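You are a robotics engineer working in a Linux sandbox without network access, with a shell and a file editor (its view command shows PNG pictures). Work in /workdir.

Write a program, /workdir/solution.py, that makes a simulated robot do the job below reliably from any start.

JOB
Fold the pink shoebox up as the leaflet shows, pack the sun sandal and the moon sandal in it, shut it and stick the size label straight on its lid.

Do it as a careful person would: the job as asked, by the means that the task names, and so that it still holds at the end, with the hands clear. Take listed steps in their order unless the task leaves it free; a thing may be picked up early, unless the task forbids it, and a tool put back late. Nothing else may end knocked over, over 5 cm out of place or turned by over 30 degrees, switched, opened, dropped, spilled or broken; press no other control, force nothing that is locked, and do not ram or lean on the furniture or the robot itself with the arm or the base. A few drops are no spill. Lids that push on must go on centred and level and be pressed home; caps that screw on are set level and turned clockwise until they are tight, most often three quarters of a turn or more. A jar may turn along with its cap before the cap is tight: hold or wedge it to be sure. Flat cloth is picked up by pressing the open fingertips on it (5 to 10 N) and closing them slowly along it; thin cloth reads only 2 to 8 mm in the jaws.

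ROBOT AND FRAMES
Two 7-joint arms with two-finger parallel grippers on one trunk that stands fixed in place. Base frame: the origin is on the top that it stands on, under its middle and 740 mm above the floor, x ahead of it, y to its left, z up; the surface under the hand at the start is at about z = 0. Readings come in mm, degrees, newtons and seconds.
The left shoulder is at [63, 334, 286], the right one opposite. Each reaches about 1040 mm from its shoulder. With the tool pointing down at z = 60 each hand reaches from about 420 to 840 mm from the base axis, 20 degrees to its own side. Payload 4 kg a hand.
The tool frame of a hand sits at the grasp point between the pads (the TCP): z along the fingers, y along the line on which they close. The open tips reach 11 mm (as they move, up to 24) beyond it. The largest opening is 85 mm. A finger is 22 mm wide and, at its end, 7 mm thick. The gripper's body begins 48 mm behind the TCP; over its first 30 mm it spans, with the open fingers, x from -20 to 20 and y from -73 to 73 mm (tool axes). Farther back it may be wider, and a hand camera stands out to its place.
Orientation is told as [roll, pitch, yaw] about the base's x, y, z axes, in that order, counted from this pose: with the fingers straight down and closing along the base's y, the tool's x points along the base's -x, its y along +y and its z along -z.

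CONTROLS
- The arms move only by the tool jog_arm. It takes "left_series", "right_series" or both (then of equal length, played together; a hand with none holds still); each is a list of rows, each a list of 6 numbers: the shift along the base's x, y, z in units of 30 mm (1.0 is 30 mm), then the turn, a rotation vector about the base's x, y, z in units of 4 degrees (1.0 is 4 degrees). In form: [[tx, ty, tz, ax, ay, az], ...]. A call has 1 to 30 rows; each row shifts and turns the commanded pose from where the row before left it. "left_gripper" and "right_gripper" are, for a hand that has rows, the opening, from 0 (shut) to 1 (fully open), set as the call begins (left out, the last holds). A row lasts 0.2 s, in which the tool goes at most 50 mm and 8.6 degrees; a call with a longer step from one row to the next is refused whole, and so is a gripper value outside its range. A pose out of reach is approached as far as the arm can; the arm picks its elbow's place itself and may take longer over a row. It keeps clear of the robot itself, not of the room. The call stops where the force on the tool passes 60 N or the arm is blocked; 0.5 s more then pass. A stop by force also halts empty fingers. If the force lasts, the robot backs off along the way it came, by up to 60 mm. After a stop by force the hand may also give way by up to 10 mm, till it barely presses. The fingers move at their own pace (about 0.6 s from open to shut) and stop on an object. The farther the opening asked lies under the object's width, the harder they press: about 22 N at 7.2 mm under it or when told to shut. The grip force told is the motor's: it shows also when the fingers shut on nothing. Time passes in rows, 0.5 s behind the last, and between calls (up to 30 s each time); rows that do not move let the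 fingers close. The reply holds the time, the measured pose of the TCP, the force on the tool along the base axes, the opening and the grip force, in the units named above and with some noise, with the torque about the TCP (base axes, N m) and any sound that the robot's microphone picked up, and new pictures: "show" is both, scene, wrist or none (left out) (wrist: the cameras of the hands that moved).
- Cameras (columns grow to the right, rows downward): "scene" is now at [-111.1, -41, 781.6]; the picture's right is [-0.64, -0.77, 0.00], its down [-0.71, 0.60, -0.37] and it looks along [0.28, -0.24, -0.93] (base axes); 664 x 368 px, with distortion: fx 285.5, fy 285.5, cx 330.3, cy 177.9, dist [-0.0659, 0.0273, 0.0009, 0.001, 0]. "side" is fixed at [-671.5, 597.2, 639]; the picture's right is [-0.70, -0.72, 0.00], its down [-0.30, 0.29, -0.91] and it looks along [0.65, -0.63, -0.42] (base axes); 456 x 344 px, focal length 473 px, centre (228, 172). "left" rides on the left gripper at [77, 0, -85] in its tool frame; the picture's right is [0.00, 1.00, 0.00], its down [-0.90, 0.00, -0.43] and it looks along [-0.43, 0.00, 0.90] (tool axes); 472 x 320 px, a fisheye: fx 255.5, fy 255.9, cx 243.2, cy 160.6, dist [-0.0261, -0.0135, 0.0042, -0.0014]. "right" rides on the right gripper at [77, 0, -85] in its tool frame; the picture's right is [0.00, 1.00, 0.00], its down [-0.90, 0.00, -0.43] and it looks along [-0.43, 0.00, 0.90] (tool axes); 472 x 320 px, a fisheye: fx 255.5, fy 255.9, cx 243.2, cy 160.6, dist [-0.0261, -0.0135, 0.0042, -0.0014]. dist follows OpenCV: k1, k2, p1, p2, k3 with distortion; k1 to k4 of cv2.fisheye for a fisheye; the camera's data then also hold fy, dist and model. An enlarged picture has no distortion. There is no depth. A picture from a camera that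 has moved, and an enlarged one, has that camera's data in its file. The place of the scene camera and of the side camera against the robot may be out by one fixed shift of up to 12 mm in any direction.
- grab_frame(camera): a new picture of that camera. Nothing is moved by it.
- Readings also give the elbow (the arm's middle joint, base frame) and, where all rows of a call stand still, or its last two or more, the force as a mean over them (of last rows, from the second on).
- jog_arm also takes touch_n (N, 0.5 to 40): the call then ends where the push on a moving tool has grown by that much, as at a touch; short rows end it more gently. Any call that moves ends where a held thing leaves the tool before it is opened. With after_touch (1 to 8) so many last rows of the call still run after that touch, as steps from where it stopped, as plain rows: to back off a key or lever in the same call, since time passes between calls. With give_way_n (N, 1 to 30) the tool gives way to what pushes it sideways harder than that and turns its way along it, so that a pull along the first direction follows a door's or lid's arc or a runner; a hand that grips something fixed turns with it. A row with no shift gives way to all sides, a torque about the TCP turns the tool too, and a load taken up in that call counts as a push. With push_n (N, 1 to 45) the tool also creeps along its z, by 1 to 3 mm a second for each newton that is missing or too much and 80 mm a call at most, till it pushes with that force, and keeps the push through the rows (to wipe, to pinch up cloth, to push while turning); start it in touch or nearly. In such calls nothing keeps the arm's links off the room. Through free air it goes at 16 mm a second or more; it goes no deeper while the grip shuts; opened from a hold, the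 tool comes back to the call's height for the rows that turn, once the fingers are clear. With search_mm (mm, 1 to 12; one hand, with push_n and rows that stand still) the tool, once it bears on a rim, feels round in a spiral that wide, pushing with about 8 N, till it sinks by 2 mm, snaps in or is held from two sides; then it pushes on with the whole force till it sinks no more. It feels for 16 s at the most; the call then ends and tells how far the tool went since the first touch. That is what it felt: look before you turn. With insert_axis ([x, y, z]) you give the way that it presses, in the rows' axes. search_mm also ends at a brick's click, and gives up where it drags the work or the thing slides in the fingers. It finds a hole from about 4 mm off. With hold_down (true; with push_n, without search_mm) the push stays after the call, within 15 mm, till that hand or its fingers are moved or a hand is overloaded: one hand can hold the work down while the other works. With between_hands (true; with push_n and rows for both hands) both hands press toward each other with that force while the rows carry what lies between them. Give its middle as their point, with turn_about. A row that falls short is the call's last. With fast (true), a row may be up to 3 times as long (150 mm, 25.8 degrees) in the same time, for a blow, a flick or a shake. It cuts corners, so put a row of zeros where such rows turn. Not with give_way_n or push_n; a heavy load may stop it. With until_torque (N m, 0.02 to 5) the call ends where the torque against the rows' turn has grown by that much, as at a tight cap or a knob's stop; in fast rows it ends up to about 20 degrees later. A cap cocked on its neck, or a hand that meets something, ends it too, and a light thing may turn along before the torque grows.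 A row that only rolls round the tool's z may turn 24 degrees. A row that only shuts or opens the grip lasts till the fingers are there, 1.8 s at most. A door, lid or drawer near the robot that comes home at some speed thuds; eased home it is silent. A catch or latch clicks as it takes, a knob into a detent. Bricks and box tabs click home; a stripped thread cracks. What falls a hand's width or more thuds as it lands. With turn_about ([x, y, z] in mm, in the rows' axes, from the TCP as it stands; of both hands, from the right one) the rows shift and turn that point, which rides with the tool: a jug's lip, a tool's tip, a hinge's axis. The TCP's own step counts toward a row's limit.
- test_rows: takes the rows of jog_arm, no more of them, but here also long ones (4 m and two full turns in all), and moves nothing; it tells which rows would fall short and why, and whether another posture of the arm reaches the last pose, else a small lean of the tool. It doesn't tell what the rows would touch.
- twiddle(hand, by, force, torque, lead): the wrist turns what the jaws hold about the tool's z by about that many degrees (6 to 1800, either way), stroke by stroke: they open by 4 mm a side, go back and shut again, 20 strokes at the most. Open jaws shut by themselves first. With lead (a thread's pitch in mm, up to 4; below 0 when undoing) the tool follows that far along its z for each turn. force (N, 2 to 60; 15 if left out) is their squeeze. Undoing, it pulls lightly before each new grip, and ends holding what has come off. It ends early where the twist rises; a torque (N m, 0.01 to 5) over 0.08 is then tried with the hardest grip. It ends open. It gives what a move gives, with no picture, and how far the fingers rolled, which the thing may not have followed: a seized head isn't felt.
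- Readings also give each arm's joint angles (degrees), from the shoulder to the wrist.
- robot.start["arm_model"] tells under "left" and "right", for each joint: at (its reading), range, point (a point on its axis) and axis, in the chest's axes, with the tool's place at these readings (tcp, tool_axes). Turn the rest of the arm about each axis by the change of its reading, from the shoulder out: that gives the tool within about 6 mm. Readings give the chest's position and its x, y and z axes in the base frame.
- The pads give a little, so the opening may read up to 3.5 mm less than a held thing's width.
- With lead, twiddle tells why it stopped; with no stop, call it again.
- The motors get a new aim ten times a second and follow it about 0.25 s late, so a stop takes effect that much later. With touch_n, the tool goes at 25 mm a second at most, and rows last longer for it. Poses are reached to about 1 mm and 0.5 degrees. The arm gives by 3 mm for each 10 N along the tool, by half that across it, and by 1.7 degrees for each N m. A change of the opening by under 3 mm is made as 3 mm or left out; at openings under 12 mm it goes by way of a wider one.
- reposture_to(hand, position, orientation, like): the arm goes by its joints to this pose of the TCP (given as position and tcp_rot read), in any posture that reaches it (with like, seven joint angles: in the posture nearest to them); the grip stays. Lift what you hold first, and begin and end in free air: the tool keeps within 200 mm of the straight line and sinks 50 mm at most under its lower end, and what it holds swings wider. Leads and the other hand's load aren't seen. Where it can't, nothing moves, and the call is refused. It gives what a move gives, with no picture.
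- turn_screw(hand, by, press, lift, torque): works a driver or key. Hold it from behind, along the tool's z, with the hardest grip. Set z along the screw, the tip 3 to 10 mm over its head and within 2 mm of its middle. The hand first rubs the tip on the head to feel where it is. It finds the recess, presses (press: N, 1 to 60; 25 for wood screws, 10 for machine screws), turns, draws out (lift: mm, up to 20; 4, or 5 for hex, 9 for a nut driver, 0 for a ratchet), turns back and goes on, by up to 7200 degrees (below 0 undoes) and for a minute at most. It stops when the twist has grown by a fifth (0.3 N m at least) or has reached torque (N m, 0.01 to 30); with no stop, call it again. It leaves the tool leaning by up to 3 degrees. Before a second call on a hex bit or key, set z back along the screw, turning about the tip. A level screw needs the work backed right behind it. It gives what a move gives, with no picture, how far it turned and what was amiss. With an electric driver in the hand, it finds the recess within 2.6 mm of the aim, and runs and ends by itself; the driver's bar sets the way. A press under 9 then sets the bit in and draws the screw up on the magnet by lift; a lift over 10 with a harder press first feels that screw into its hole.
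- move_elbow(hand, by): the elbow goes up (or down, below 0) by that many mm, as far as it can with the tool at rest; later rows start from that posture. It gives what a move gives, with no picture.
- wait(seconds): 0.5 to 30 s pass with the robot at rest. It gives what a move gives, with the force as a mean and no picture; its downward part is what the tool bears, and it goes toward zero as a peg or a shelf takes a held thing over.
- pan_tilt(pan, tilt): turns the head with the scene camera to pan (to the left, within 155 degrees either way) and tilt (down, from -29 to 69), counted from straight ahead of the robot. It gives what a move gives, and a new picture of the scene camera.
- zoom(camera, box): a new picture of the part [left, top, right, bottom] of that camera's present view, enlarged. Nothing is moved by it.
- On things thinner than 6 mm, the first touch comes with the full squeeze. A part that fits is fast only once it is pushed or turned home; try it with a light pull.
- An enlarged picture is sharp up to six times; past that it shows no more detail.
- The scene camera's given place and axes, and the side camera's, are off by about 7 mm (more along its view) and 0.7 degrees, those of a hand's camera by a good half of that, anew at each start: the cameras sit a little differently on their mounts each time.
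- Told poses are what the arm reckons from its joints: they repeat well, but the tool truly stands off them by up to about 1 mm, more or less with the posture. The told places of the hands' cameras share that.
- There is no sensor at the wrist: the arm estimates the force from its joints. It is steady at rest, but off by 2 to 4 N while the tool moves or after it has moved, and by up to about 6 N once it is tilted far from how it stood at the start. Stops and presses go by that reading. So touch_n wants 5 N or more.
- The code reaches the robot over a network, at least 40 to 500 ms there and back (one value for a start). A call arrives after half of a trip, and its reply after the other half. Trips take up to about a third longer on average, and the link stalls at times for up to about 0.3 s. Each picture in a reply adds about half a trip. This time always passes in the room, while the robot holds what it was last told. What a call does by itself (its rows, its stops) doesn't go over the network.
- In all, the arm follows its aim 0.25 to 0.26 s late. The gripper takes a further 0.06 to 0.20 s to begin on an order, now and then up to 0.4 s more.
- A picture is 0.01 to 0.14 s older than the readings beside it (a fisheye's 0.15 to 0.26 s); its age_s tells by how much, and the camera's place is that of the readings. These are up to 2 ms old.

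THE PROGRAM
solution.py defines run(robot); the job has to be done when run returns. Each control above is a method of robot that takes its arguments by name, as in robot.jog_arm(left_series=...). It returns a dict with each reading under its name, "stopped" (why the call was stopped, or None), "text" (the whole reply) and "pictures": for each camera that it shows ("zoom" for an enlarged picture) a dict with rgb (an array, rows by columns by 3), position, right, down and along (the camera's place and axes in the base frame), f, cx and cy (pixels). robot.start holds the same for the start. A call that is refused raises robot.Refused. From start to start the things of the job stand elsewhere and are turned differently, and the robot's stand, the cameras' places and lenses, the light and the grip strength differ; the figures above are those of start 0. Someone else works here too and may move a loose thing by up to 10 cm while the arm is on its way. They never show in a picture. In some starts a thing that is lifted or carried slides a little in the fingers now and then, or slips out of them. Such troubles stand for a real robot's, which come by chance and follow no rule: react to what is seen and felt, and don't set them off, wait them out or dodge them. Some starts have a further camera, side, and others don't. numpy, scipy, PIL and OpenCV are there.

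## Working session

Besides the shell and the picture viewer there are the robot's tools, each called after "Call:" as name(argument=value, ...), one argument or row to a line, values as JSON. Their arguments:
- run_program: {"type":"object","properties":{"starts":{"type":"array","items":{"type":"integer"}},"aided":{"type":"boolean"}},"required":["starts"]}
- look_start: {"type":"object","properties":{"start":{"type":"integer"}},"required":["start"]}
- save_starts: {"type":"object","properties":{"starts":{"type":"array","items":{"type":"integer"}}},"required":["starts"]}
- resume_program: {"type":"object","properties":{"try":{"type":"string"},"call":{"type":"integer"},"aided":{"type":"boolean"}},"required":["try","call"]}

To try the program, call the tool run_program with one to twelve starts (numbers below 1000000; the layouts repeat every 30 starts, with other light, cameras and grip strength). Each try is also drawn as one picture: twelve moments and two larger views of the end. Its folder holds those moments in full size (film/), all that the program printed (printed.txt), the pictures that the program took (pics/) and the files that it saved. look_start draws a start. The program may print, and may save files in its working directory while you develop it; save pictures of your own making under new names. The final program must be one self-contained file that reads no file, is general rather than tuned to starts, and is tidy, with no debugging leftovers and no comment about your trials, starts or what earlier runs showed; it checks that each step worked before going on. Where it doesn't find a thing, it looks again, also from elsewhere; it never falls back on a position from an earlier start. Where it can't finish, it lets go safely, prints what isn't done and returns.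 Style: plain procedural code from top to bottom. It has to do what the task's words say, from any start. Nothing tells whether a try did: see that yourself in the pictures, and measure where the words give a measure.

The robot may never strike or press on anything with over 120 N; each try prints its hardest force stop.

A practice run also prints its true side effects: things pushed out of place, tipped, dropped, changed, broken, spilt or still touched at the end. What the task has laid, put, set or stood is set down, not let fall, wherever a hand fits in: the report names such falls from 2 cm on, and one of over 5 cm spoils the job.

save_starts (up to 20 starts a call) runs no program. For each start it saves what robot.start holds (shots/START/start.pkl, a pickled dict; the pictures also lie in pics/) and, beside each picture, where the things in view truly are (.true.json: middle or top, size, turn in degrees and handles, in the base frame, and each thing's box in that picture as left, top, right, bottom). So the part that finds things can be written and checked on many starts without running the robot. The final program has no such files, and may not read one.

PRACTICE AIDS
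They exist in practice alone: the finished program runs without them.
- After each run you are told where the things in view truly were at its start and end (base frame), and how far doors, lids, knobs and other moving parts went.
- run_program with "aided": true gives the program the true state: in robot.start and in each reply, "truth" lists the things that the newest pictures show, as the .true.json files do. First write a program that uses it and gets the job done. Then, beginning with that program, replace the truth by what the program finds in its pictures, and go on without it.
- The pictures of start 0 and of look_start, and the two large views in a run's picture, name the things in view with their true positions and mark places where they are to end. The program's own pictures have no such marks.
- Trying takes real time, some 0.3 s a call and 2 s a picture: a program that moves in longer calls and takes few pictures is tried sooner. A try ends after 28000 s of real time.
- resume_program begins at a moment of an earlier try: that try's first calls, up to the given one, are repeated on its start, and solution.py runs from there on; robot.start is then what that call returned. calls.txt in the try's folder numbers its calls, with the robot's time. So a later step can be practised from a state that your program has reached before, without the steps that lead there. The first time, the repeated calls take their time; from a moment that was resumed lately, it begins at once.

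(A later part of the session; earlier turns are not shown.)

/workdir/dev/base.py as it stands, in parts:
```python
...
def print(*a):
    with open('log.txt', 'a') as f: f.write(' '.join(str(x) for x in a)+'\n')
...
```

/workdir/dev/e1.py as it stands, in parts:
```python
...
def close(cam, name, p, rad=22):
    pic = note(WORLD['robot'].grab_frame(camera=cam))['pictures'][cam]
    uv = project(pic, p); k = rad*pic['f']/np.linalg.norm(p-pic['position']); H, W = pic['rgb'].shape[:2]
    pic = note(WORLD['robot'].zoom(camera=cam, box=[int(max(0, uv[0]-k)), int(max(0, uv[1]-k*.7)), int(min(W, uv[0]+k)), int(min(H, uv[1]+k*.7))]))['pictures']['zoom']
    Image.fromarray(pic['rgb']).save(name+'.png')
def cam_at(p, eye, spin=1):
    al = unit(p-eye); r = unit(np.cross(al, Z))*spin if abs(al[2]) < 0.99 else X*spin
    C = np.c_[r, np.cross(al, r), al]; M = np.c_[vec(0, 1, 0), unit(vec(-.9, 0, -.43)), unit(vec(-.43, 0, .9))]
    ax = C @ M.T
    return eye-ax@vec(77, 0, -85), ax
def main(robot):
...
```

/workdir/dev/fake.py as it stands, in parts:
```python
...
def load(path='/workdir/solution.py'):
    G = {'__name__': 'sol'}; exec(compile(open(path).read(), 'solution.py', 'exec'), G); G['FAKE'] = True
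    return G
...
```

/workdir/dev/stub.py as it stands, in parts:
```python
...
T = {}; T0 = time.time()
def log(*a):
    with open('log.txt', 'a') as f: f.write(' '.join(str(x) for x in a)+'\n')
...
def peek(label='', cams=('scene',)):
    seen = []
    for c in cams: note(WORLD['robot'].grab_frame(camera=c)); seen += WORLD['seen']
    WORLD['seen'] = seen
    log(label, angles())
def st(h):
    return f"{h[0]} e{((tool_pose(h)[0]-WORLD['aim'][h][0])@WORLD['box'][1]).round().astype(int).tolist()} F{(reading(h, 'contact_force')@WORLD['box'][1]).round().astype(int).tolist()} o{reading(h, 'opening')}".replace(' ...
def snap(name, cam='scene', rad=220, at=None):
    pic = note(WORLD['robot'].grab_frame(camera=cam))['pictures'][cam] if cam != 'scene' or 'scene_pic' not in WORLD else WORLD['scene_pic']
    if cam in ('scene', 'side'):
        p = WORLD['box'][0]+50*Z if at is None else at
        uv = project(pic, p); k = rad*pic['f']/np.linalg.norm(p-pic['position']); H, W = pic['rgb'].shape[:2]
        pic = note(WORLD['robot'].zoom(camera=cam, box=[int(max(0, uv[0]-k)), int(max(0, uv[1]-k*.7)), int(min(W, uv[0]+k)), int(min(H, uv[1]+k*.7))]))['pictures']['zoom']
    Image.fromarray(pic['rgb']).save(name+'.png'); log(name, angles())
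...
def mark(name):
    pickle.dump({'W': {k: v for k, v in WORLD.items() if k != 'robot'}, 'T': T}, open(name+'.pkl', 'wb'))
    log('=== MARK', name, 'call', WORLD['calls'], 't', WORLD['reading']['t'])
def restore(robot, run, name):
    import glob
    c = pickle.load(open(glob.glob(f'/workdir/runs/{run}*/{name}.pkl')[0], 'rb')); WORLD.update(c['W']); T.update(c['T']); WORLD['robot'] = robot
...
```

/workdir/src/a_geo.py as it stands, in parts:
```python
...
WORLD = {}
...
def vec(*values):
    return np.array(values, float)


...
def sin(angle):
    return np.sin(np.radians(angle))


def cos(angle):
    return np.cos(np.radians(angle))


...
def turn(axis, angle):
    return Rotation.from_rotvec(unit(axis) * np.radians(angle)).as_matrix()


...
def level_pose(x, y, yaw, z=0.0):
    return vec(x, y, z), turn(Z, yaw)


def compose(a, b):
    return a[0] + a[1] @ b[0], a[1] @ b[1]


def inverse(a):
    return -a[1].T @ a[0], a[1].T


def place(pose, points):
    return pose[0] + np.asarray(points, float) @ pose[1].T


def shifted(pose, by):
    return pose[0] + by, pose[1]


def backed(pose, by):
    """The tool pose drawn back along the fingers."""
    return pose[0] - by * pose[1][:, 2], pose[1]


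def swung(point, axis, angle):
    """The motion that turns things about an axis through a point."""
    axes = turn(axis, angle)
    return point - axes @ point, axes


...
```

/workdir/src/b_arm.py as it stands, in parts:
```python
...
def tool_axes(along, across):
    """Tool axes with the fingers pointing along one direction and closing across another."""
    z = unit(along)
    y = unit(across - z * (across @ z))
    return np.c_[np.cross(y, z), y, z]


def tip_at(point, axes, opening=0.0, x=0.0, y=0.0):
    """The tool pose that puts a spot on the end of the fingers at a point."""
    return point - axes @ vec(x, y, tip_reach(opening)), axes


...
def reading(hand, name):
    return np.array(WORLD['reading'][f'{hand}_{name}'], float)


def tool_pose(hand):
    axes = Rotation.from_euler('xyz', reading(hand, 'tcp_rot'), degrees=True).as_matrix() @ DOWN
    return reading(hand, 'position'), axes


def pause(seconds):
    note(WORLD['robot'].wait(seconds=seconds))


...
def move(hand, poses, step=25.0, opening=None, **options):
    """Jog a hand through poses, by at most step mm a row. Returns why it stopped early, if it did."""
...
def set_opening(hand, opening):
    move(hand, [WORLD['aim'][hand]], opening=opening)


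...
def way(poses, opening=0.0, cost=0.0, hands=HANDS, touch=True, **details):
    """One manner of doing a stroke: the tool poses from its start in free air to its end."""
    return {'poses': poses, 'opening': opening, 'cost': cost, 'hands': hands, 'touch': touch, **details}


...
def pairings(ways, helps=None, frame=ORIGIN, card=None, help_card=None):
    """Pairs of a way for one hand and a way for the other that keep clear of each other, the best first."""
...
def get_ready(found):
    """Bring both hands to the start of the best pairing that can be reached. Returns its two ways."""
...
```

```bash
cd /workdir && cat dev/cam.py dev/stub.py dev/truth.py dev/e1.py dev/fake.py mk.sh last.sh mont.py
```

```text
import numpy as np, cv2
def project(pic, pts):
    d = np.asarray(pts, float) - np.asarray(pic['position'])
    x, y, z = d @ np.asarray(pic['right']), d @ np.asarray(pic['down']), d @ np.asarray(pic['along'])
    ok = z > 1
    z = np.where(ok, z, 1.)
    x, y = x/z, y/z
    r2 = x*x+y*y
    k = pic.get('dist')
    if pic.get('model') == 'fisheye':
        r = np.sqrt(r2)+1e-9; t = np.arctan(r)
        s = t*(1+k[0]*t**2+k[1]*t**4+k[2]*t**6+k[3]*t**8)/r
        x, y = x*s, y*s
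    elif k is not None:
        ok &= r2 < 3
        s = 1+k[0]*r2+k[1]*r2**2+k[4]*r2**3
        x, y = x*s+2*k[2]*x*y+k[3]*(r2+2*x*x), y*s+k[2]*(r2+2*y*y)+2*k[3]*x*y
    u = np.where(ok, pic['f']*x+pic['cx'], -1e4); v = np.where(ok, pic.get('fy', pic['f'])*y+pic['cy'], -1e4)
    return np.stack([u, v], -1)
# ---- dev helpers
import time, pickle, traceback
from PIL import Image
np.set_printoptions(precision=1, suppress=True, linewidth=200)
WORLD['clicks'] = 0
T = {}; T0 = time.time()
def log(*a):
    with open('log.txt', 'a') as f: f.write(' '.join(str(x) for x in a)+'\n')
_note = note
def note(reply):
    if reply.get('truth'):
        WORLD['seen'] = [t['name'].replace('pink shoebox ', '') for t in reply['truth']]
        for t in reply['truth']: T[t['name'].replace('pink shoebox ', '')] = t
    if reply.get('stopped'): log('   STOP', reply['stopped'][:250])
    WORLD['calls'] = WORLD.get('calls', -1)+1
    return _note(reply)
TN = {'front': 'front wall', 'back': 'back wall', 'lid': 'lid', 'tuck': 'tuck flap'}
for s_, n_ in ((1, 'right'), (-1, 'left')):
    TN.update({('front ear', s_): n_+' front ear', ('back ear', s_): n_+' back ear', ('outer', s_): n_+' outer wall', ('rim', s_): n_+' wall top', ('inner', s_): n_+' inner wall', ('wing', s_): n_+' lid wing'})
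def short(n): return n if isinstance(n, str) else ''.join(w[0] for w in n[0].split())+'+-'[n[1] < 0]
def true_box():
    b = T['pink shoebox']; yaw = b['yaw']
    ys = [yaw+wrap(heading(np.array(T[TN[n]]['axis'])*PANELS[n][2][0])-yaw) for n in ('front', 'back', 'lid', 'tuck') if TN[n] in WORLD['seen']]
    return level_pose(b['centre'][0], b['centre'][1], np.clip(np.mean(ys), yaw-0.5, yaw+0.5) if ys else yaw)
LAST = {}
def angles():
    b = T.get('pink shoebox', {})
    now = {'box': f"{[round(x) for x in b.get('centre', [])]}y{b.get('yaw', 0):.0f}t{b.get('tilt')}".replace(' ', '')}
    now.update({short(k): f"{'=' if n in WORLD['seen'] else '?'}{round(T[n]['now']) if abs(T[n]['now']) > 1.5 else 0}" for k, n in TN.items() if n in T})
    out = ' '.join(k+v for k, v in now.items() if LAST.get(k, '=0')[1:] != v[1:]); LAST.update(now)
    return f"#{WORLD['calls']} t{WORLD['reading']['t']:.0f} "+out
def peek(label='', cams=('scene',)):
    seen = []
    for c in cams: note(WORLD['robot'].grab_frame(camera=c)); seen += WORLD['seen']
    WORLD['seen'] = seen
    log(label, angles())
def st(h):
    return f"{h[0]} e{((tool_pose(h)[0]-WORLD['aim'][h][0])@WORLD['box'][1]).round().astype(int).tolist()} F{(reading(h, 'contact_force')@WORLD['box'][1]).round().astype(int).tolist()} o{reading(h, 'opening')}".replace(', ', ',')
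def snap(name, cam='scene', rad=220, at=None):
    pic = note(WORLD['robot'].grab_frame(camera=cam))['pictures'][cam] if cam != 'scene' or 'scene_pic' not in WORLD else WORLD['scene_pic']
    if cam in ('scene', 'side'):
        p = WORLD['box'][0]+50*Z if at is None else at
        uv = project(pic, p); k = rad*pic['f']/np.linalg.norm(p-pic['position']); H, W = pic['rgb'].shape[:2]
        pic = note(WORLD['robot'].zoom(camera=cam, box=[int(max(0, uv[0]-k)), int(max(0, uv[1]-k*.7)), int(min(W, uv[0]+k)), int(min(H, uv[1]+k*.7))]))['pictures']['zoom']
    Image.fromarray(pic['rgb']).save(name+'.png'); log(name, angles())
_get_ready = get_ready
def get_ready(found):
    t = time.time()
    w, h = _get_ready(found)
    log('  ready', len(found), [(x['hand'], round(x['cost']), round(x.get('room', 0)), x.get('tag')) for x in (w, h)], 'dq', max(np.abs(reading(x['hand'], 'joint angles')-x['joints']).max().round() for x in (w, h)), f'real {time.time()-T0:.0f}')
    return w, h
def begin(robot):
    WORLD.update(robot=robot, load={h: np.zeros((0, 4)) for h in HANDS}, solids={}, random=np.random.default_rng(0), folds={n: 0. for n in PANELS})
    note(robot.start)
    if 'reading' not in WORLD: pause(0.5)
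    WORLD['aim'] = {h: tool_pose(h) for h in HANDS}
def mark(name):
    pickle.dump({'W': {k: v for k, v in WORLD.items() if k != 'robot'}, 'T': T}, open(name+'.pkl', 'wb'))
    log('=== MARK', name, 'call', WORLD['calls'], 't', WORLD['reading']['t'])
def restore(robot, run, name):
    import glob
    c = pickle.load(open(glob.glob(f'/workdir/runs/{run}*/{name}.pkl')[0], 'rb')); WORLD.update(c['W']); T.update(c['T']); WORLD['robot'] = robot
_pairings = pairings
def pairings(ways, helps=None, frame=ORIGIN, card=None, help_card=None):
    f = _pairings(ways, helps, frame, card, help_card)
    if not f and not WORLD.get('quiet'):
        card = box_solids() if card is None else card
        for h in HANDS:
            for nm, ws, cd in (('work', ways, card), ('help', helps, card if help_card is None else help_card)):
                if ws:
                    a, b = len(options(h, ws, frame, cd)), len(options(h, ws, frame, []))
                    keep, WORLD['solids'] = WORLD['solids'], {}
                    log('   NONE', h, nm, 'all', a, 'nocard', b, 'nothing', len(options(h, ws, frame, []))); WORLD['solids'] = keep
    elif not WORLD.get('quiet'): WORLD['nfound'] = len(f)
    return f
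_reposture = reposture
def reposture(hand, a, b):
    try: _reposture(hand, a, b)
    except WORLD['robot'].Refused as e:
        log('   REFUSED', hand, a.round(), b.round(), str(e)[:300]); raise
def aim_head(p):
    d = p-vec(-155, 0, 830)
    WORLD['scene_pic'] = note(WORLD['robot'].pan_tilt(pan=heading(d), tilt=float(min(69, np.degrees(np.arctan2(-d[2], np.hypot(d[0], d[1])))))))['pictures']['scene']
def see_box(label='see', cams=('scene',)):
    peek(label, cams)
    WORLD['box'] = true_box()
    WORLD['folds'].update({k: T[n]['now'] for k, n in TN.items() if n in T})
def true_room():
    t = T.get('label feeder')
    if t: WORLD['solids']['feeder'] = prism(level_pose(t['centre'][0], t['centre'][1], t['yaw']), rectangle(-60, 60, -85, 60), 0, 75)
    WORLD['solids']['leaflet'] = prism(ORIGIN, rectangle(-260, -60, 230, 660), 0, 265)
    WORLD['solids']['wall'] = prism(ORIGIN, rectangle(-2000, -280, -2000, 2000), -700, 2000)
    WORLD['solids']['shirt'] = prism(level_pose(195, -254, 0), rectangle(-110, 110, -120, 120), 0, 50)
def true_sandal(n):
    t = T[n+' sandal']
    return level_pose(t['centre'][0], t['centre'][1], t['yaw'])
def carry(a, spots):
    ways = []
    for spin, tilt in itertools.product((0, 180), (0, 15, -15, 30, -30)):
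        g = (vec(0, 0, 27), turn(X, tilt) @ turn(Z, 90+spin) @ DOWN)
        ways.append(way([backed(g, 90), g, shifted(g, 90*Z)], 70, abs(tilt)/2))
    w, _ = get_ready(pairings(ways, frame=a)); h, ps = w['hand'], [compose(a, p) for p in w['poses']]; g = w['poses'][1]
    move(h, ps[:2], opening=70); set_opening(h, 40); move(h, ps[2:], 40)
    ways = []
    for b in spots:
        q = compose(b, g); ways.append(way([shifted(q, 90*Z), q, backed(q, 90)], 70, hands=(h,)))
    w, _ = get_ready(pairings(ways)); ps = w['poses']
    move(h, ps[:2]); set_opening(h, 70); move(h, ps[2:])
def drag(goal, g, depth):
    ways = []
    for spin in range(0, 360, 30):
        for v, lean in itertools.product((55,), (0, 15, -15)):
            p = standing_on(vec(0, v, CARD), turn(Z, spin) @ turn(Y, lean) @ DOWN)
            a, b = compose(WORLD['box'], p), compose(goal, p)
            ways.append(way([shifted(a, 50*Z), a, b, shifted(b, 50*Z)], g, abs(lean)/2))
    w, _ = get_ready(pairings(ways)); h, ps = w['hand'], w['poses']
    move(h, [shifted(ps[1], 10*Z)], opening=g); move(h, [shifted(ps[1], -depth*Z)], 5); log(st(h))
    move(h, [shifted(ps[2], -depth*Z)], 12); log(st(h)); move(h, ps[3:])
    WORLD['box'] = goal; see_box(f'drag {goal[0]} {heading(goal[1][:, 0]):.0f}')
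CENTROID = vec(0, 56, 0)
def dragged(pose, spot, shift, c=150, n=6):
    poses = [pose]
    for _ in range(n):
        arm = pose[1] @ (spot-CENTROID); d = shift/n
        pose = shifted(compose(swung(place(pose, spot), Z, np.degrees(np.cross(arm, d)[2]/(c*c+arm@arm))), pose), d)
        poses.append(pose)
    return poses
def drag1(spot, shift, depth=6):
    spot = vec(*spot, 0); shift = vec(*shift, 0); ways = []
    track = dragged(WORLD['box'], spot, shift)
    for spin, lean in itertools.product(range(0, 360, 30), (0, 15, -15, 30, -30)):
        p = standing_on(spot+CARD*Z, turn(Z, spin) @ turn(Y, lean) @ DOWN)
        ps = [compose(b, p) for b in track]
        ways.append(way([shifted(ps[0], 50*Z)]+ps+[shifted(ps[-1], 50*Z)], 0, abs(lean)/2+15*abs(ps[3][1][:, 1]@unit(shift)), tag=(spin, lean)))
    w, _ = get_ready(pairings(ways)); h, ps = w['hand'], w['poses']
    move(h, [shifted(ps[1], 10*Z)], opening=0); move(h, [shifted(ps[1], -depth*Z)], 5)
    move(h, [shifted(p, -depth*Z) for p in ps[2:-1]], 12); log(st(h)); move(h, ps[-1:])
    b0 = WORLD['box']; WORLD['box'] = track[-1]; see_box(f'drag {track[-1][0]} {heading(track[-1][1][:, 0]):.0f}')
    log('  follow', place(WORLD['box'], spot)-place(b0, spot), shift, 'turn', wrap(heading(WORLD['box'][1][:, 0])-heading(b0[1][:, 0])), wrap(heading(track[-1][1][:, 0])-heading(b0[1][:, 0])))
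def run(robot):
    try: main(robot)
    except Exception: log(traceback.format_exc()[-400:])
def close(cam, name, p, rad=22):
    pic = note(WORLD['robot'].grab_frame(camera=cam))['pictures'][cam]
    uv = project(pic, p); k = rad*pic['f']/np.linalg.norm(p-pic['position']); H, W = pic['rgb'].shape[:2]
    pic = note(WORLD['robot'].zoom(camera=cam, box=[int(max(0, uv[0]-k)), int(max(0, uv[1]-k*.7)), int(min(W, uv[0]+k)), int(min(H, uv[1]+k*.7))]))['pictures']['zoom']
    Image.fromarray(pic['rgb']).save(name+'.png')
def cam_at(p, eye, spin=1):
    al = unit(p-eye); r = unit(np.cross(al, Z))*spin if abs(al[2]) < 0.99 else X*spin
    C = np.c_[r, np.cross(al, r), al]; M = np.c_[vec(0, 1, 0), unit(vec(-.9, 0, -.43)), unit(vec(-.43, 0, .9))]
    ax = C @ M.T
    return eye-ax@vec(77, 0, -85), ax
def main(robot):
    restore(robot, '045_start3', 'l')
    lab = level_pose(299, 723, 101, 75); del WORLD['solids']['feeder']
    ways = []
    for spin, el, az in itertools.product((1, -1), (50,), (0, 15, -15, 30, -30)):
        ax = tool_axes(cos(el)*Y-sin(el)*Z, spin*Z) @ turn(Y, az)
        g = compose(lab, tip_at(vec(0, -16, 0)+17*vec(0, -cos(el), sin(el)), ax))
        u = compose(lab, tip_at(vec(0, -30, 3), ax, 30))
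        ways.append(way([backed(shifted(u, -lab[1][:, 1]*25), 50), shifted(u, -lab[1][:, 1]*25), u, g, shifted(g, lab[1]@(0, 70, 70))], 30, abs(az)/3, tag=(spin, el, az)))
    w, _ = get_ready(pairings(ways)); h, ps = w['hand'], w['poses']
    def say(n, pic=True):
        if pic: close(h, 'a'+n, place(tool_pose(h), (0, 0, 50)), 70)
        else: peek('', (h,))
        t = T['size label']; log(n, st(h), (reading(h, 'contact_force')@lab[1]).round(), place(inverse(lab), t['centre']), t['yaw'], t['tilt'], t['foot_top_z'], T['label feeder']['centre'], T['label feeder']['tilt'])
    move(h, ps[:3], 10, opening=30); say('0')
    move(h, ps[3:4], 3); set_opening(h, 0); pause(0.5); say('1')
    for i, d in enumerate((8, 16, 24, 32, 42, 52, 62, 75)):
        move(h, [shifted(ps[3], lab[1]@(0, d, d*0.85))], 3); say(str(2+i), i % 2 == 0)
    move(h, [shifted(WORLD['aim'][h], 70*Z)], 10); say('x'); snap('ay', 'side', at=tool_pose(h)[0], rad=120); mark('m')
# kinematic stand-in for the robot: python3 dev/fake.py START | checkpoint.pkl
import sys, pickle, json, glob, os, time
import numpy as np
from scipy.spatial.transform import Rotation
def load(path='/workdir/solution.py'):
    G = {'__name__': 'sol'}; exec(compile(open(path).read(), 'solution.py', 'exec'), G); G['FAKE'] = True
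    return G
class Fake:
    class Refused(Exception): pass
    def __init__(s, G, src):
        s.G = G; s.t = 0; s.n = 0
        if str(src).isdigit():
            d = pickle.load(open(f'/workdir/shots/{src}/start.pkl', 'rb')); th = {}
            for f in glob.glob(f'/workdir/shots/{src}/pics/*.true.json'):
                for t in json.load(open(f))['things']: th[t['name']] = t
            s.truth = list(th.values())
        else:
            c = pickle.load(open(src, 'rb')); d = c['W']['reading']; s.truth = list(c['T'].values())
        s.q = {h: np.array(d[h+'_joint angles'], float) for h in ('left', 'right')}
        s.g = {h: d[h+'_opening'] for h in s.q}
        s.start = s.reply()
    def reply(s):
        r = {'t': s.t, 'stopped': None, 'truth': s.truth, 'pictures': {'scene': None}, 'text': ''}; s.n += 1
        for h, q in s.q.items():
            p, R = s.G['forward'](h, q)[2:4]
            r.update({h+'_position': p, h+'_tcp_rot': Rotation.from_matrix(R @ s.G['DOWN']).as_euler('xyz', degrees=True), h+'_joint angles': q.copy(), h+'_opening': s.g[h], h+'_contact_force': [0, 0, 15]})
        return r
    def jog_arm(s, **kw):
        for h in s.q:
            p, R = s.G['forward'](h, s.q[h])[2:4]
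            if h+'_gripper' in kw: s.g[h] = kw[h+'_gripper']*85
            for row in kw.get(h+'_series', []):
                p = p+np.array(row[:3])*30; R = Rotation.from_rotvec(np.radians(row[3:])*4).as_matrix() @ R
                q, e = s.G['follow'](h, s.q[h][None], p[None], R[None]); s.q[h] = q[0]; s.t += 0.2
                if e[0] > 8 or (q[0] > s.G['JOINT_HIGH']).any() or (q[0] < s.G['JOINT_LOW']).any(): s.G['log']('!!! jog beyond limits', h, q[0].round(), e)
        s.t += 0.8
        return s.reply()
    def reposture_to(s, hand, position, orientation, like):
        s.t += 1.5+np.abs(s.q[hand]-like).max()/40; s.q[hand] = np.array(like); return s.reply()
    def wait(s, seconds): s.t += seconds; return s.reply()
    def pan_tilt(s, **k): return s.reply()
    def grab_frame(s, **k): return s.reply()
if __name__ == '__main__':
    G = load(); G['log'] = print
    G['snap'] = G['peek'] = G['mark'] = lambda *a, **k: None
    sb = G['see_box']
    G['see_box'] = lambda *a, **k: print('see', *a) if 'box' in G['WORLD'] else sb()
    r = Fake(G, sys.argv[1]); G['run'](r); print('sim time', r.t, 'calls', r.n)
#!/bin/bash
cd /workdir; cat src/a_geo.py src/b_arm.py dev/cam.py dev/stub.py "$@" > solution.py
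#!/bin/bash
d=$(ls -d /workdir/runs/* | sort -V | tail -${1:-1}); for x in $d; do echo $x; cut -c1-${2:-210} $x/log.txt; tail -4 $x/printed.txt 2>/dev/null; done; date
#!/usr/bin/env python3
import sys,glob,os
from PIL import Image, ImageDraw
# mont.py cols scale files...  (names relative to the latest run unless they exist)
cols=int(sys.argv[1]); sc=float(sys.argv[2])
last=sorted(glob.glob('/workdir/runs/*'),key=lambda s:int(os.path.basename(s).split('_')[0]))[-1]
fs=[]
for a in sys.argv[3:]:
    fs+= [a] if os.path.isfile(a) else sorted(glob.glob(f'{last}/{a}.png'))
ims=[Image.open(f).convert('RGB') for f in fs]
ims=[i.resize((int(i.width*sc),int(i.height*sc)),Image.LANCZOS) for i in ims]
w=max(i.width for i in ims);h=max(i.height for i in ims)
M=Image.new('RGB',(w*cols,h*((len(ims)+cols-1)//cols)))
for k,i in enumerate(ims):
    ImageDraw.Draw(i).text((3,3),fs[k].replace('/workdir/','').replace('runs/','')[:-4],fill=(255,255,0)); M.paste(i,(w*(k%cols),h*(k//cols)))
M.save('/workdir/pics/a.png'); print(M.size)
```

```bash
cd /workdir && ./last.sh 2 && ls runs/047_start3 runs/003_start4 && python3 -c "
import json
for f in ['shots/3/pics/000_scene.true.json','shots/0/pics/000_scene.true.json','shots/1/pics/000_scene.true.json', 'shots/1/pics/000_right.true.json']:
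    try:
        d=json.load(open(f))
    except Exception as e:
        print(e); continue
    for t in d['things']:
        if 'label' in t['name'] or 'leaflet' in t['name']: print(f,t)
    print([k for k in d])
"; ./mont.py 3 0.7 'a*'
```

```text
/workdir/runs/046_start3
  ready 6 [('left', 17, 71, (1, 40, -30)), ('right', 4, 0, None)] dq 1.0 real 63
0 l e[0,0,1] F[-1,-2,0] o40.0 [0. 0. 0.] 101.0 0 [92.0, 92.0, 0.0] [74.0, 76.0]
1 l e[0,1,10] F[2,-3,21] o2.4 [0.4 2.  8. ] 101.0 0 [92.0, 92.0, 0.0] [74.0, 92.0]
2 l e[1,-2,-1] F[0,-5,-5] o0.4 [ 0.6  2.9 10. ] 101.0 0 [92.0, 92.0, 0.0] [74.0, 96.0]
3 l e[2,0,-4] F[0,-6,-20] o0.8 [-1.9 -4.7 45. ] 101.0 37 [92.0, 92.0, 0.0] [90.0, 149.0]
4 l e[1,1,-1] F[0,-1,-23] o2.4 [ -3.5 -12.6 106. ] 104.0 56 [92.0, 92.0, 0.0] [139.0, 223.0]
a5 #415 t813 box[367,53,1]y-90t0 front=89 back=91 lid=91 tuck=88 fe+?90 be+?90 o+=90 r+=91 i+?88 w+=96 fe-?90 be-?90 o-=90 r-=93 i-=86 w-?95
=== MARK m call 415 t 812.7
/workdir/runs/047_start3
  ready 6 [('left', 12, 93, (1, 50, -15)), ('right', 4, 0, None)] dq 0.0 real 7
0 l e[0,0,1] F[0,-2,-1] o30.0 [ 0.  1. -1.] [0. 0. 0.] 101.0 0 [74.0, 76.0] [263.0, 716.0, 38.0] 0
1 l e[0,3,4] F[0,2,6] o0.4 [-0. -2.  6.] [ 0.  0. 12.] 101.0 0 [74.0, 99.0] [263.0, 716.0, 38.0] 0
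2 l e[1,7,-1] F[-3,9,-4] o1.2 [ 1. -9. -4.] [-2.   0.4 13. ] 100.0 0 [74.0, 101.0] [262.0, 715.0, 38.0] 0
 #410 t807 box[367,53,1]y-90t0 front=89 back=91 lid=91 tuck?88 fe+?90 be+?90 o+=90 r+=91 i+=88 w+?96 fe-?90 be-?90 o-=90 r-=93 i-=86 w-=95
3 l e[1,8,0] F[-2,11,0] o1.6 [ -0. -11.  -0.] [-1.8  6.5 19. ] 100.0 4 [78.0, 109.0] [259.0, 714.0, 41.0] 4
4 l e[1,9,2] F[-1,12,0] o1.2 [ -1. -12.   0.] [-2.2 14.7 24. ] 100.0 8 [82.0, 117.0] [255.0, 713.0, 46.0] 8
 #415 t811 
5 l e[1,8,3] F[0,12,3] o0.8 [ -2. -12.   3.] [-1.7 22.7 30. ] 100.0 14 [85.0, 126.0] [250.0, 712.0, 51.0] 14
6 l e[1,7,3] F[-1,11,6] o0.8 [ -2. -11.   6.] [-1.6 33.9 36. ] 100.0 20 [88.0, 134.0] [244.0, 711.0, 56.0] 20
 #420 t815 
7 l e[1,4,3] F[1,8,4] o0.8 [-2. -7.  4.] [-1.2 46.1 41. ] 100.0 27 [90.0, 142.0] [238.0, 710.0, 60.0] 27
8 l e[1,2,0] F[-2,2,1] o0.8 [ 2. -3.  1.] [-0.9 58.2 44. ] 100.0 33 [90.0, 148.0] [231.0, 709.0, 64.0] 33
 #425 t819 
9 l e[1,-2,-5] F[0,-4,-16] o0.8 [  1.   4. -16.] [-1.  73.5 47. ] 100.0 41 [90.0, 155.0] [223.0, 708.0, 67.0] 41
x l e[1,1,-1] F[0,-1,-21] o3.2 [  0.   1. -21.] [ -5.9  69.4 111. ] 104.0 51 [145.0, 227.0] [238.0, 699.0, 134.0] 51
ay #430 t822 
=== MARK m call 430 t 821.6
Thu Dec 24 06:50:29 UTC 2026
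runs/003_start4:
blank.png
calls.txt
film
film.png
label.png
leaf.png
leaf1.png
leaf2.png
leaf3.png
pics
printed.txt
sandals.png
side.png
solution.py

runs/047_start3:
a0.png
a1.png
a2.png
a4.png
a6.png
a8.png
ax.png
ay.png
calls.txt
film
film.png
log.txt
m.pkl
pics
printed.txt
solution.py
shots/3/pics/000_scene.true.json {'name': 'size label', 'centre': [299.0, 723.0, 75.0], 'size': [92.0, 92.0, 0.0], 'yaw': 101.0, 'tilt': 0, 'foot_top_z': [74.0, 76.0]}
shots/3/pics/000_scene.true.json {'name': 'label feeder', 'centre': [263.0, 716.0, 38.0], 'size': [120.0, 118.0, 75.0], 'yaw': 101.0, 'tilt': 0, 'foot_top_z': [0.0, 75.0], 'box': [243, 108, 251, 124]}
['time_s', 'things']
shots/0/pics/000_scene.true.json {'name': 'size label', 'centre': [193.0, -541.0, 75.0], 'size': [92.0, 92.0, 0.0], 'yaw': -59.0, 'tilt': 0, 'foot_top_z': [74.0, 76.0]}
shots/0/pics/000_scene.true.json {'name': 'leaflet', 'centre': [510.0, -146.0, 133.0], 'size': [420.0, 193.0, 265.0], 'yaw': -89.0, 'tilt': 0, 'foot_top_z': [0.0, 265.0], 'box': [108, -9, 302, 165]}
shots/0/pics/000_scene.true.json {'name': 'label feeder', 'centre': [224.0, -522.0, 38.0], 'size': [120.0, 118.0, 75.0], 'yaw': -59.0, 'tilt': 0, 'foot_top_z': [0.0, 75.0], 'box': [356, 68, 379, 112]}
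['time_s', 'things']
shots/1/pics/000_scene.true.json {'name': 'size label', 'centre': [514.0, -546.0, 75.0], 'size': [92.0, 92.0, 0.0], 'yaw': -55.0, 'tilt': 0, 'foot_top_z': [74.0, 76.0], 'box': [291, 49, 324, 71]}
shots/1/pics/000_scene.true.json {'name': 'leaflet', 'centre': [502.0, -64.0, 133.0], 'size': [420.0, 193.0, 265.0], 'yaw': -51.0, 'tilt': 0, 'foot_top_z': [0.0, 265.0], 'box': [89, 37, 245, 223]}
shots/1/pics/000_scene.true.json {'name': 'label feeder', 'centre': [545.0, -525.0, 38.0], 'size': [120.0, 118.0, 75.0], 'yaw': -55.0, 'tilt': 0, 'foot_top_z': [0.0, 75.0], 'box': [277, 45, 318, 88]}
['time_s', 'things']
shots/1/pics/000_right.true.json {'name': 'size label', 'centre': [514.0, -546.0, 75.0], 'size': [92.0, 92.0, 0.0], 'yaw': -55.0, 'tilt': 0, 'foot_top_z': [74.0, 76.0], 'box': [180, 151, 259, 219]}
shots/1/pics/000_right.true.json {'name': 'leaflet', 'centre': [502.0, -64.0, 133.0], 'size': [420.0, 193.0, 265.0], 'yaw': -51.0, 'tilt': 0, 'foot_top_z': [0.0, 265.0], 'box': [333, 53, 514, 323]}
shots/1/pics/000_right.true.json {'name': 'label feeder', 'centre': [545.0, -525.0, 38.0], 'size': [120.0, 118.0, 75.0], 'yaw': -55.0, 'tilt': 0, 'foot_top_z': [0.0, 75.0], 'box': [188, 146, 280, 237]}
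['time_s', 'things']
(990, 990)
```

View /workdir/pics/a.png

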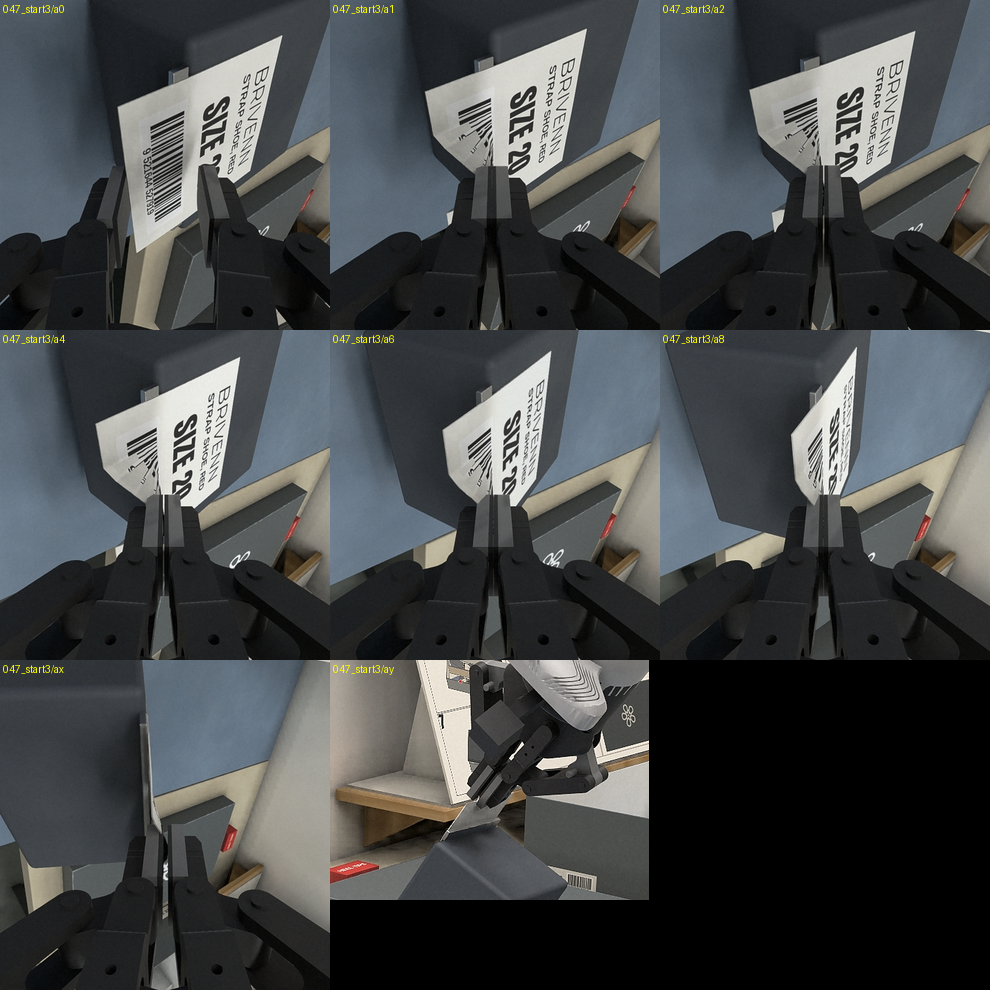

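```bash
cd /workdir && python3 - <<'E'
s=open('dev/e1.py').read()
i=s.index('def main(robot):')
s=s[:i]+'''def main(robot):
    restore(robot, '045_start3', 'l')
    lab = level_pose(299, 723, 101, 75); del WORLD['solids']['feeder']
    ways = []
    for spin, el, az in itertools.product((1, -1), (0, 10, 20, 30), (0, 15, -15, 30, -30, 45, -45, 60, -60)):
        ax = tool_axes(cos(el)*Y-sin(el)*Z, spin*Z) @ turn(Y, az)
        g = compose(lab, tip_at(vec(0, -31-10*abs(sin(az)), 8*sin(el)), ax))
        ways.append(way([backed(shifted(g, -lab[1][:, 1]*25), 50), shifted(g, -lab[1][:, 1]*25), g, shifted(g, lab[1]@(0, -90, 10))], 30, abs(az)/3+el, tag=(spin, el, az)))
    w, _ = get_ready(pairings(ways)); h, ps = w['hand'], w['poses']
    def say(n, pic=True):
        if pic: close(h, 'a'+n, place(tool_pose(h), (0, 0, 50)), 70)
        else: peek('', (h,))
        t = T['size label']; log(n, st(h), (reading(h, 'contact_force')@lab[1]).round(), place(inverse(lab), t['centre']), t['yaw'], t['tilt'], t['foot_top_z'], T['label feeder']['centre'], T['label feeder']['tilt'])
    move(h, ps[:3], 10, opening=30); say('0')
    set_opening(h, 0); pause(0.5); say('1')
    for i, d in enumerate((4, 8, 16, 30, 50, 70, 90)):
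        move(h, [shifted(ps[2], lab[1]@(0, -d, d*0.1))], 3); say(str(2+i), i % 2 == 0)
    move(h, [shifted(WORLD['aim'][h], 70*Z)], 10); say('x'); snap('ay', 'side', at=tool_pose(h)[0], rad=120); mark('m')
'''
open('dev/e1.py','w').write(s)
E
./mk.sh dev/truth.py src/d_fold.py src/e_pack.py dev/e1.py
```

```text
(no output)
```

Call:
resume_program(
  try="045_start3",
  call=394,
  aided=true,
)

```text
start 3: the program ran to its end; ended at 820 s after 33 calls; force stops 0; side effects: tb label feed tipped; tb label is still touched; picture: runs/048_start3/film.png
truly, at the start (base frame, mm): pink shoebox middle [306.0, 490.0, 1.0], turned 173.0 degrees; sun sandal middle [332.0, 55.0, 14.0], turned -19.0 degrees; pink shoebox inside top [305.0, 486.0, 2.0], turned 173.0 degrees; moon sandal middle [38.0, 145.0, 14.0], turned -13.0 degrees; size label middle [299.0, 723.0, 75.0], turned 101.0 degrees; label feeder middle [263.0, 716.0, 38.0], turned 101.0 degrees; pink shoebox right front ear middle [206.0, 596.0, 1.0], turned to -0.0 degrees (shut 90.0, open 0.0); pink shoebox right wall top middle [148.0, 510.0, 1.0], turned to 0.0 degrees (shut 90.0, open 0.0); pink shoebox right outer wall middle [185.0, 506.0, 1.0], turned to -0.0 degrees (shut 90.0, open 0.0); pink shoebox right inner wall middle [113.0, 515.0, 1.0], turned to 0.0 degrees (shut 90.0, open 0.0); pink shoebox front wall middle [318.0, 583.0, 1.0], turned to 0.0 degrees (shut 90.0, open 0.0); pink shoebox tuck flap middle [271.0, 216.0, 1.0], turned to -0.0 degrees (shut 90.0, open 0.0); pink shoebox left lid wing middle [387.0, 290.0, 1.0], turned to 0.0 degrees (shut 90.0, open 0.0); pink shoebox right back ear middle [182.0, 413.0, 1.0], turned to 0.0 degrees (shut 90.0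, open 0.0); pink shoebox lid middle [282.0, 304.0, 1.0], turned to 0.0 degrees (shut 90.0, open 0.0); pink shoebox left front ear middle [430.0, 567.0, 1.0], turned to -0.0 degrees (shut 90.0, open 0.0)
truly, at the end (base frame, mm): size label middle [397.0, 738.0, 125.0], turned 106.0 degrees; label feeder middle [399.0, 735.0, 73.0], turned 106.0 degrees; pink shoebox right wall top middle [367.0, -33.0, 69.0], turned to 91.1 degrees (shut 90.0, open 0.0); pink shoebox lid middle [367.0, 53.0, 67.0], turned to 91.4 degrees (shut 90.0, open 0.0); pink shoebox right inner wall middle [367.0, -31.0, 35.0], turned to 88.3 degrees (shut 90.0, open 0.0); pink shoebox right outer wall middle [367.0, -36.0, 35.0], turned to 89.6 degrees (shut 90.0, open 0.0); pink shoebox back wall middle [427.0, 53.0, 35.0], turned to 90.6 degrees (shut 90.0, open 0.0); pink shoebox left wall top middle [367.0, 139.0, 69.0], turned to 93.0 degrees (shut 90.0, open 0.0); pink shoebox front wall middle [307.0, 53.0, 35.0], turned to 89.3 degrees (shut 90.0, open 0.0); pink shoebox left inner wall middle [367.0, 136.0, 35.0], turned to 86.4 degrees (shut 90.0, open 0.0); pink shoebox left outer wall middle [367.0, 141.0, 35.0], turned to 89.6 degrees (shut 90.0, open 0.0)
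truly, parts that move: pink shoebox right front ear turns from 90 (shut) to 0 (open) degrees: -0 at the start, -0 to -0 on the way, -0 at the end; pink shoebox right wall top turns from 90 (shut) to 0 (open) degrees: 0 at the start, 0 to 91.1 on the way, 91.1 at the end; pink shoebox right outer wall turns from 90 (shut) to 0 (open) degrees: -0 at the start, -0 to 89.6 on the way, 89.6 at the end; pink shoebox right inner wall turns from 90 (shut) to 0 (open) degrees: 0 at the start, 0 to 88.3 on the way, 88.3 at the end; pink shoebox front wall turns from 90 (shut) to 0 (open) degrees: 0 at the start, 0 to 89.3 on the way, 89.3 at the end; pink shoebox tuck flap turns from 90 (shut) to 0 (open) degrees: -0 at the start, -0 to 88.2 on the way, 88.2 at the end; pink shoebox left lid wing turns from 90 (shut) to 0 (open) degrees: 0 at the start, 0 to 95.1 on the way, 95.1 at the end; pink shoebox right back ear turns from 90 (shut) to 0 (open) degrees: 0 at the start, 0 to 0 on the way, 0 at the end
```

```bash
cd /workdir && ./last.sh; ./mont.py 3 0.7 'a*'
```

```text
/workdir/runs/048_start3
  ready 6 [('left', 45, 40, (1, 20, -45)), ('right', 4, 0, None)] dq 1.0 real 8
0 l e[0,0,1] F[0,-2,0] o30.0 [0. 1. 0.] [0. 0. 0.] 101.0 0 [74.0, 76.0] [263.0, 716.0, 38.0] 0
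1 l e[0,-1,5] F[2,-4,10] o0.8 [-1.  4. 10.] [0.2 1.  5. ] 101.0 0 [74.0, 86.0] [263.0, 716.0, 38.0] 0
2 l e[1,-5,4] F[4,-11,9] o0.8 [-2. 12.  9.] [0. 0. 5.] 101.0 0 [74.0, 85.0] [263.0, 716.0, 38.0] 0
 #409 t806 box[367,53,1]y-90t0 front=89 back=91 lid=91 tuck?88 fe+?90 be+?90 o+=90 r+=91 i+=88 w+?96 fe-?90 be-?90 o-=90 r-=93 i-=86 w-=95
3 l e[2,-8,3] F[8,-17,8] o0.8 [-4. 18.  8.] [0. 0. 5.] 101.0 0 [74.0, 85.0] [263.0, 716.0, 38.0] 0
4 l e[1,-8,2] F[7,-13,6] o0.8 [-4. 14.  6.] [ 0.4 -8.2  3. ] 103.0 4 [72.0, 85.0] [269.0, 716.0, 41.0] 4
 #414 t810 
5 l e[0,-8,0] F[2,-16,2] o0.4 [ 1. 16.  2.] [  0.7 -22.5   1. ] 103.0 10 [67.0, 85.0] [279.0, 718.0, 46.0] 10
6 l e[0,-9,0] F[1,-19,0] o0.4 [ 3. 19.  0.] [  1. -42.   5.] 105.0 0 [74.0, 86.0] [305.0, 722.0, 38.0] 0
 #419 t814 
7 l e[0,-7,-2] F[1,-14,-2] o0.8 [ 2. 14. -2.] [ -0.1 -63.2   5. ] 106.0 0 [74.0, 86.0] [326.0, 725.0, 38.0] 0
8 l e[1,-7,-4] F[0,-13,-4] o0.8 [ 3. 13. -4.] [ -1.9 -83.2   5. ] 106.0 0 [74.0, 86.0] [346.0, 727.0, 38.0] 0
x l e[2,-1,-5] F[0,-5,-21] o4.8 [  1.   5. -21.] [ -4.  -99.1  50. ] 106.0 46 [89.0, 160.0] [399.0, 735.0, 72.0] 46
ay #427 t819 
=== MARK m call 427 t 819.4
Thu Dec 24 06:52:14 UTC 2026
(990, 990)
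```

View /workdir/pics/a.png

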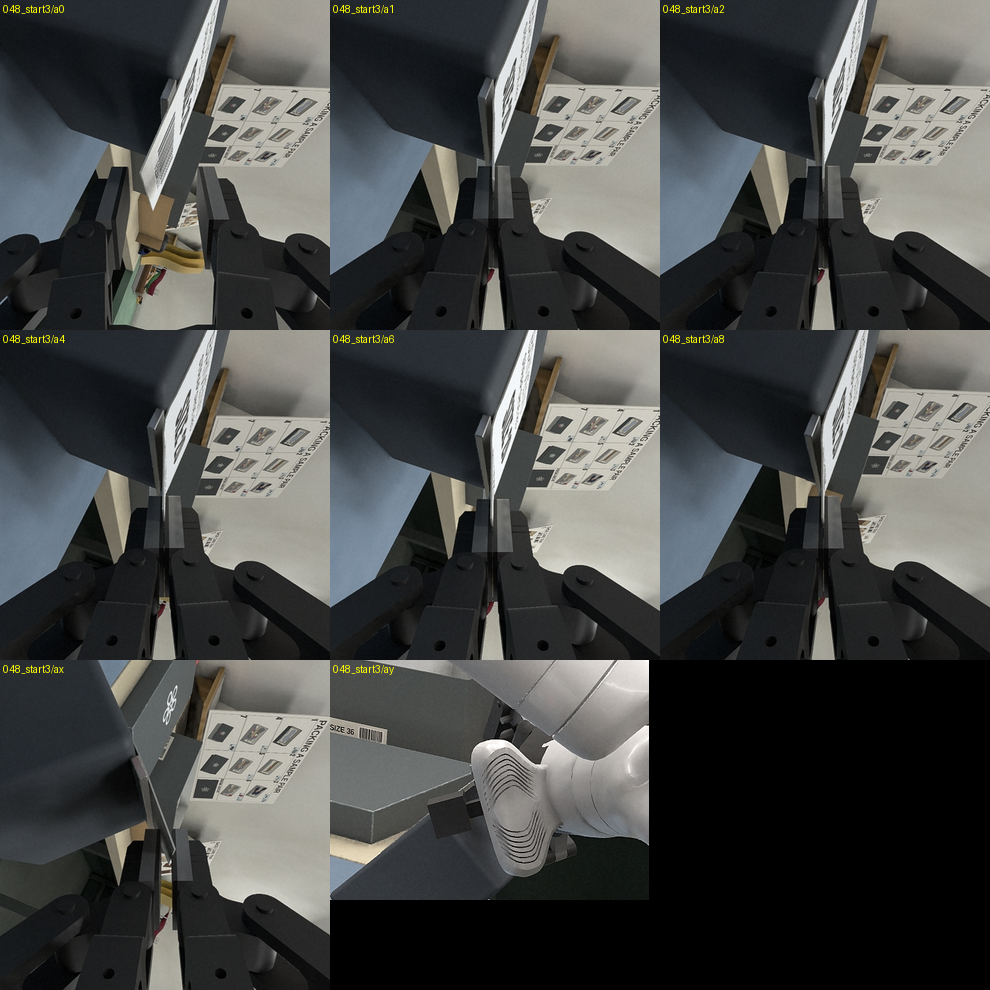

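```bash
cd /workdir && python3 - <<'E'
s=open('dev/e1.py').read()
i=s.index('def main(robot):')
s=s[:i]+'''def main(robot):
    restore(robot, '045_start3', 'l')
    lab = level_pose(299, 723, 101, 75)
    for n, (eye, at) in enumerate((((-150, -30, 0), (0, -20, -5)), ((-110, -150, -15), (0, -20, -10)), ((-150, 40, 30), (0, 30, -30)), ((0, 20, 190), (0, 21, 0)), ((-120, 190, 60), (0, 60, -30)), ((60, -170, 80), (0, 0, -20)))):
        ways = []
        for spin, dz in itertools.product(range(0, 360, 30), (0, 15, 30, 60)):
            e, p = place(lab, vec(*eye)+dz*Z), place(lab, at)
            g = compose(swung(e, p-e, spin), cam_at(p, e))
            ways.append(way([g, shifted(g, Z)], 85, dz, touch=False, tag=(spin, dz)))
        try: w, _ = get_ready(pairings(ways))
        except RuntimeError: continue
        h = w['hand']; set_opening(h, 85)
        close(h, 'a%d' % n, place(lab, at), 75)
'''
open('dev/e1.py','w').write(s)
E
./mk.sh dev/truth.py src/d_fold.py src/e_pack.py dev/e1.py
```

```text
(no output)
```

Call:
resume_program(
  try="045_start3",
  call=394,
  aided=true,
)

```text
start 3: the program ran to its end; ended at 840 s after 31 calls; force stops 0; side effects: none; picture: runs/049_start3/film.png
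truly, at the start (base frame, mm): pink shoebox middle [306.0, 490.0, 1.0], turned 173.0 degrees; sun sandal middle [332.0, 55.0, 14.0], turned -19.0 degrees; pink shoebox inside top [305.0, 486.0, 2.0], turned 173.0 degrees; moon sandal middle [38.0, 145.0, 14.0], turned -13.0 degrees; size label middle [299.0, 723.0, 75.0], turned 101.0 degrees; label feeder middle [263.0, 716.0, 38.0], turned 101.0 degrees; pink shoebox right front ear middle [206.0, 596.0, 1.0], turned to -0.0 degrees (shut 90.0, open 0.0); pink shoebox right wall top middle [148.0, 510.0, 1.0], turned to 0.0 degrees (shut 90.0, open 0.0); pink shoebox right outer wall middle [185.0, 506.0, 1.0], turned to -0.0 degrees (shut 90.0, open 0.0); pink shoebox right inner wall middle [113.0, 515.0, 1.0], turned to 0.0 degrees (shut 90.0, open 0.0); pink shoebox front wall middle [318.0, 583.0, 1.0], turned to 0.0 degrees (shut 90.0, open 0.0); pink shoebox tuck flap middle [271.0, 216.0, 1.0], turned to -0.0 degrees (shut 90.0, open 0.0); pink shoebox left lid wing middle [387.0, 290.0, 1.0], turned to 0.0 degrees (shut 90.0, open 0.0); pink shoebox right back ear middle [182.0, 413.0, 1.0], turned to 0.0 degrees (shut 90.0, open 0.0); pink shoebox lid middle [282.0, 304.0, 1.0], turned to 0.0 degrees (shut 90.0, open 0.0); pink shoebox left front ear middle [430.0, 567.0, 1.0], turned to -0.0 degrees (shut 90.0, open 0.0)
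truly, at the end (base frame, mm): size label middle [299.0, 723.0, 75.0], turned 101.0 degrees; label feeder middle [263.0, 716.0, 38.0], turned 101.0 degrees; pink shoebox right wall top middle [367.0, -33.0, 69.0], turned to 91.1 degrees (shut 90.0, open 0.0); pink shoebox lid middle [367.0, 53.0, 67.0], turned to 91.4 degrees (shut 90.0, open 0.0); pink shoebox right inner wall middle [367.0, -31.0, 35.0], turned to 88.3 degrees (shut 90.0, open 0.0); pink shoebox right outer wall middle [367.0, -36.0, 35.0], turned to 89.6 degrees (shut 90.0, open 0.0); pink shoebox back wall middle [427.0, 53.0, 35.0], turned to 90.6 degrees (shut 90.0, open 0.0); pink shoebox left wall top middle [367.0, 139.0, 69.0], turned to 93.0 degrees (shut 90.0, open 0.0); pink shoebox front wall middle [307.0, 53.0, 35.0], turned to 89.3 degrees (shut 90.0, open 0.0); pink shoebox left inner wall middle [367.0, 136.0, 35.0], turned to 86.4 degrees (shut 90.0, open 0.0); pink shoebox left outer wall middle [367.0, 141.0, 35.0], turned to 89.6 degrees (shut 90.0, open 0.0); sample box lid middle [47.0, 1025.0, 16.0], turned 180.0 degrees
truly, parts that move: pink shoebox right front ear turns from 90 (shut) to 0 (open) degrees: -0 at the start, -0 to -0 on the way, -0 at the end; pink shoebox right wall top turns from 90 (shut) to 0 (open) degrees: 0 at the start, 0 to 91.1 on the way, 91.1 at the end; pink shoebox right outer wall turns from 90 (shut) to 0 (open) degrees: -0 at the start, -0 to 89.6 on the way, 89.6 at the end; pink shoebox right inner wall turns from 90 (shut) to 0 (open) degrees: 0 at the start, 0 to 88.3 on the way, 88.3 at the end; pink shoebox front wall turns from 90 (shut) to 0 (open) degrees: 0 at the start, 0 to 89.3 on the way, 89.3 at the end; pink shoebox tuck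 flap turns from 90 (shut) to 0 (open) degrees: -0 at the start, -0 to 88.2 on the way, 88.2 at the end; pink shoebox left lid wing turns from 90 (shut) to 0 (open) degrees: 0 at the start, 0 to 95.1 on the way, 95.1 at the end; pink shoebox right back ear turns from 90 (shut) to 0 (open) degrees: 0 at the start, 0 to 0 on the way, 0 at the end
```

```bash
cd /workdir && ./last.sh; ./mont.py 3 1 'a*'
```

```text
/workdir/runs/049_start3
  ready 6 [('left', 27, 14, (210, 0)), ('right', 4, 0, None)] dq 1.0 real 6
  ready 6 [('left', 18, 23, (210, 0)), ('right', 0, 0, None)] dq 1.0 real 14
  ready 6 [('left', 59, 11, (180, 30)), ('right', 0, 0, None)] dq 2.0 real 20
  ready 6 [('left', 4, 59, (0, 0)), ('right', 0, 0, None)] dq 4.0 real 27
  ready 6 [('left', 38, 49, (150, 30)), ('right', 0, 0, None)] dq 1.0 real 35
  ready 6 [('left', 7, 35, (150, 0)), ('right', 0, 0, None)] dq 1.0 real 42
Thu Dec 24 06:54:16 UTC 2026
(1416, 944)
```

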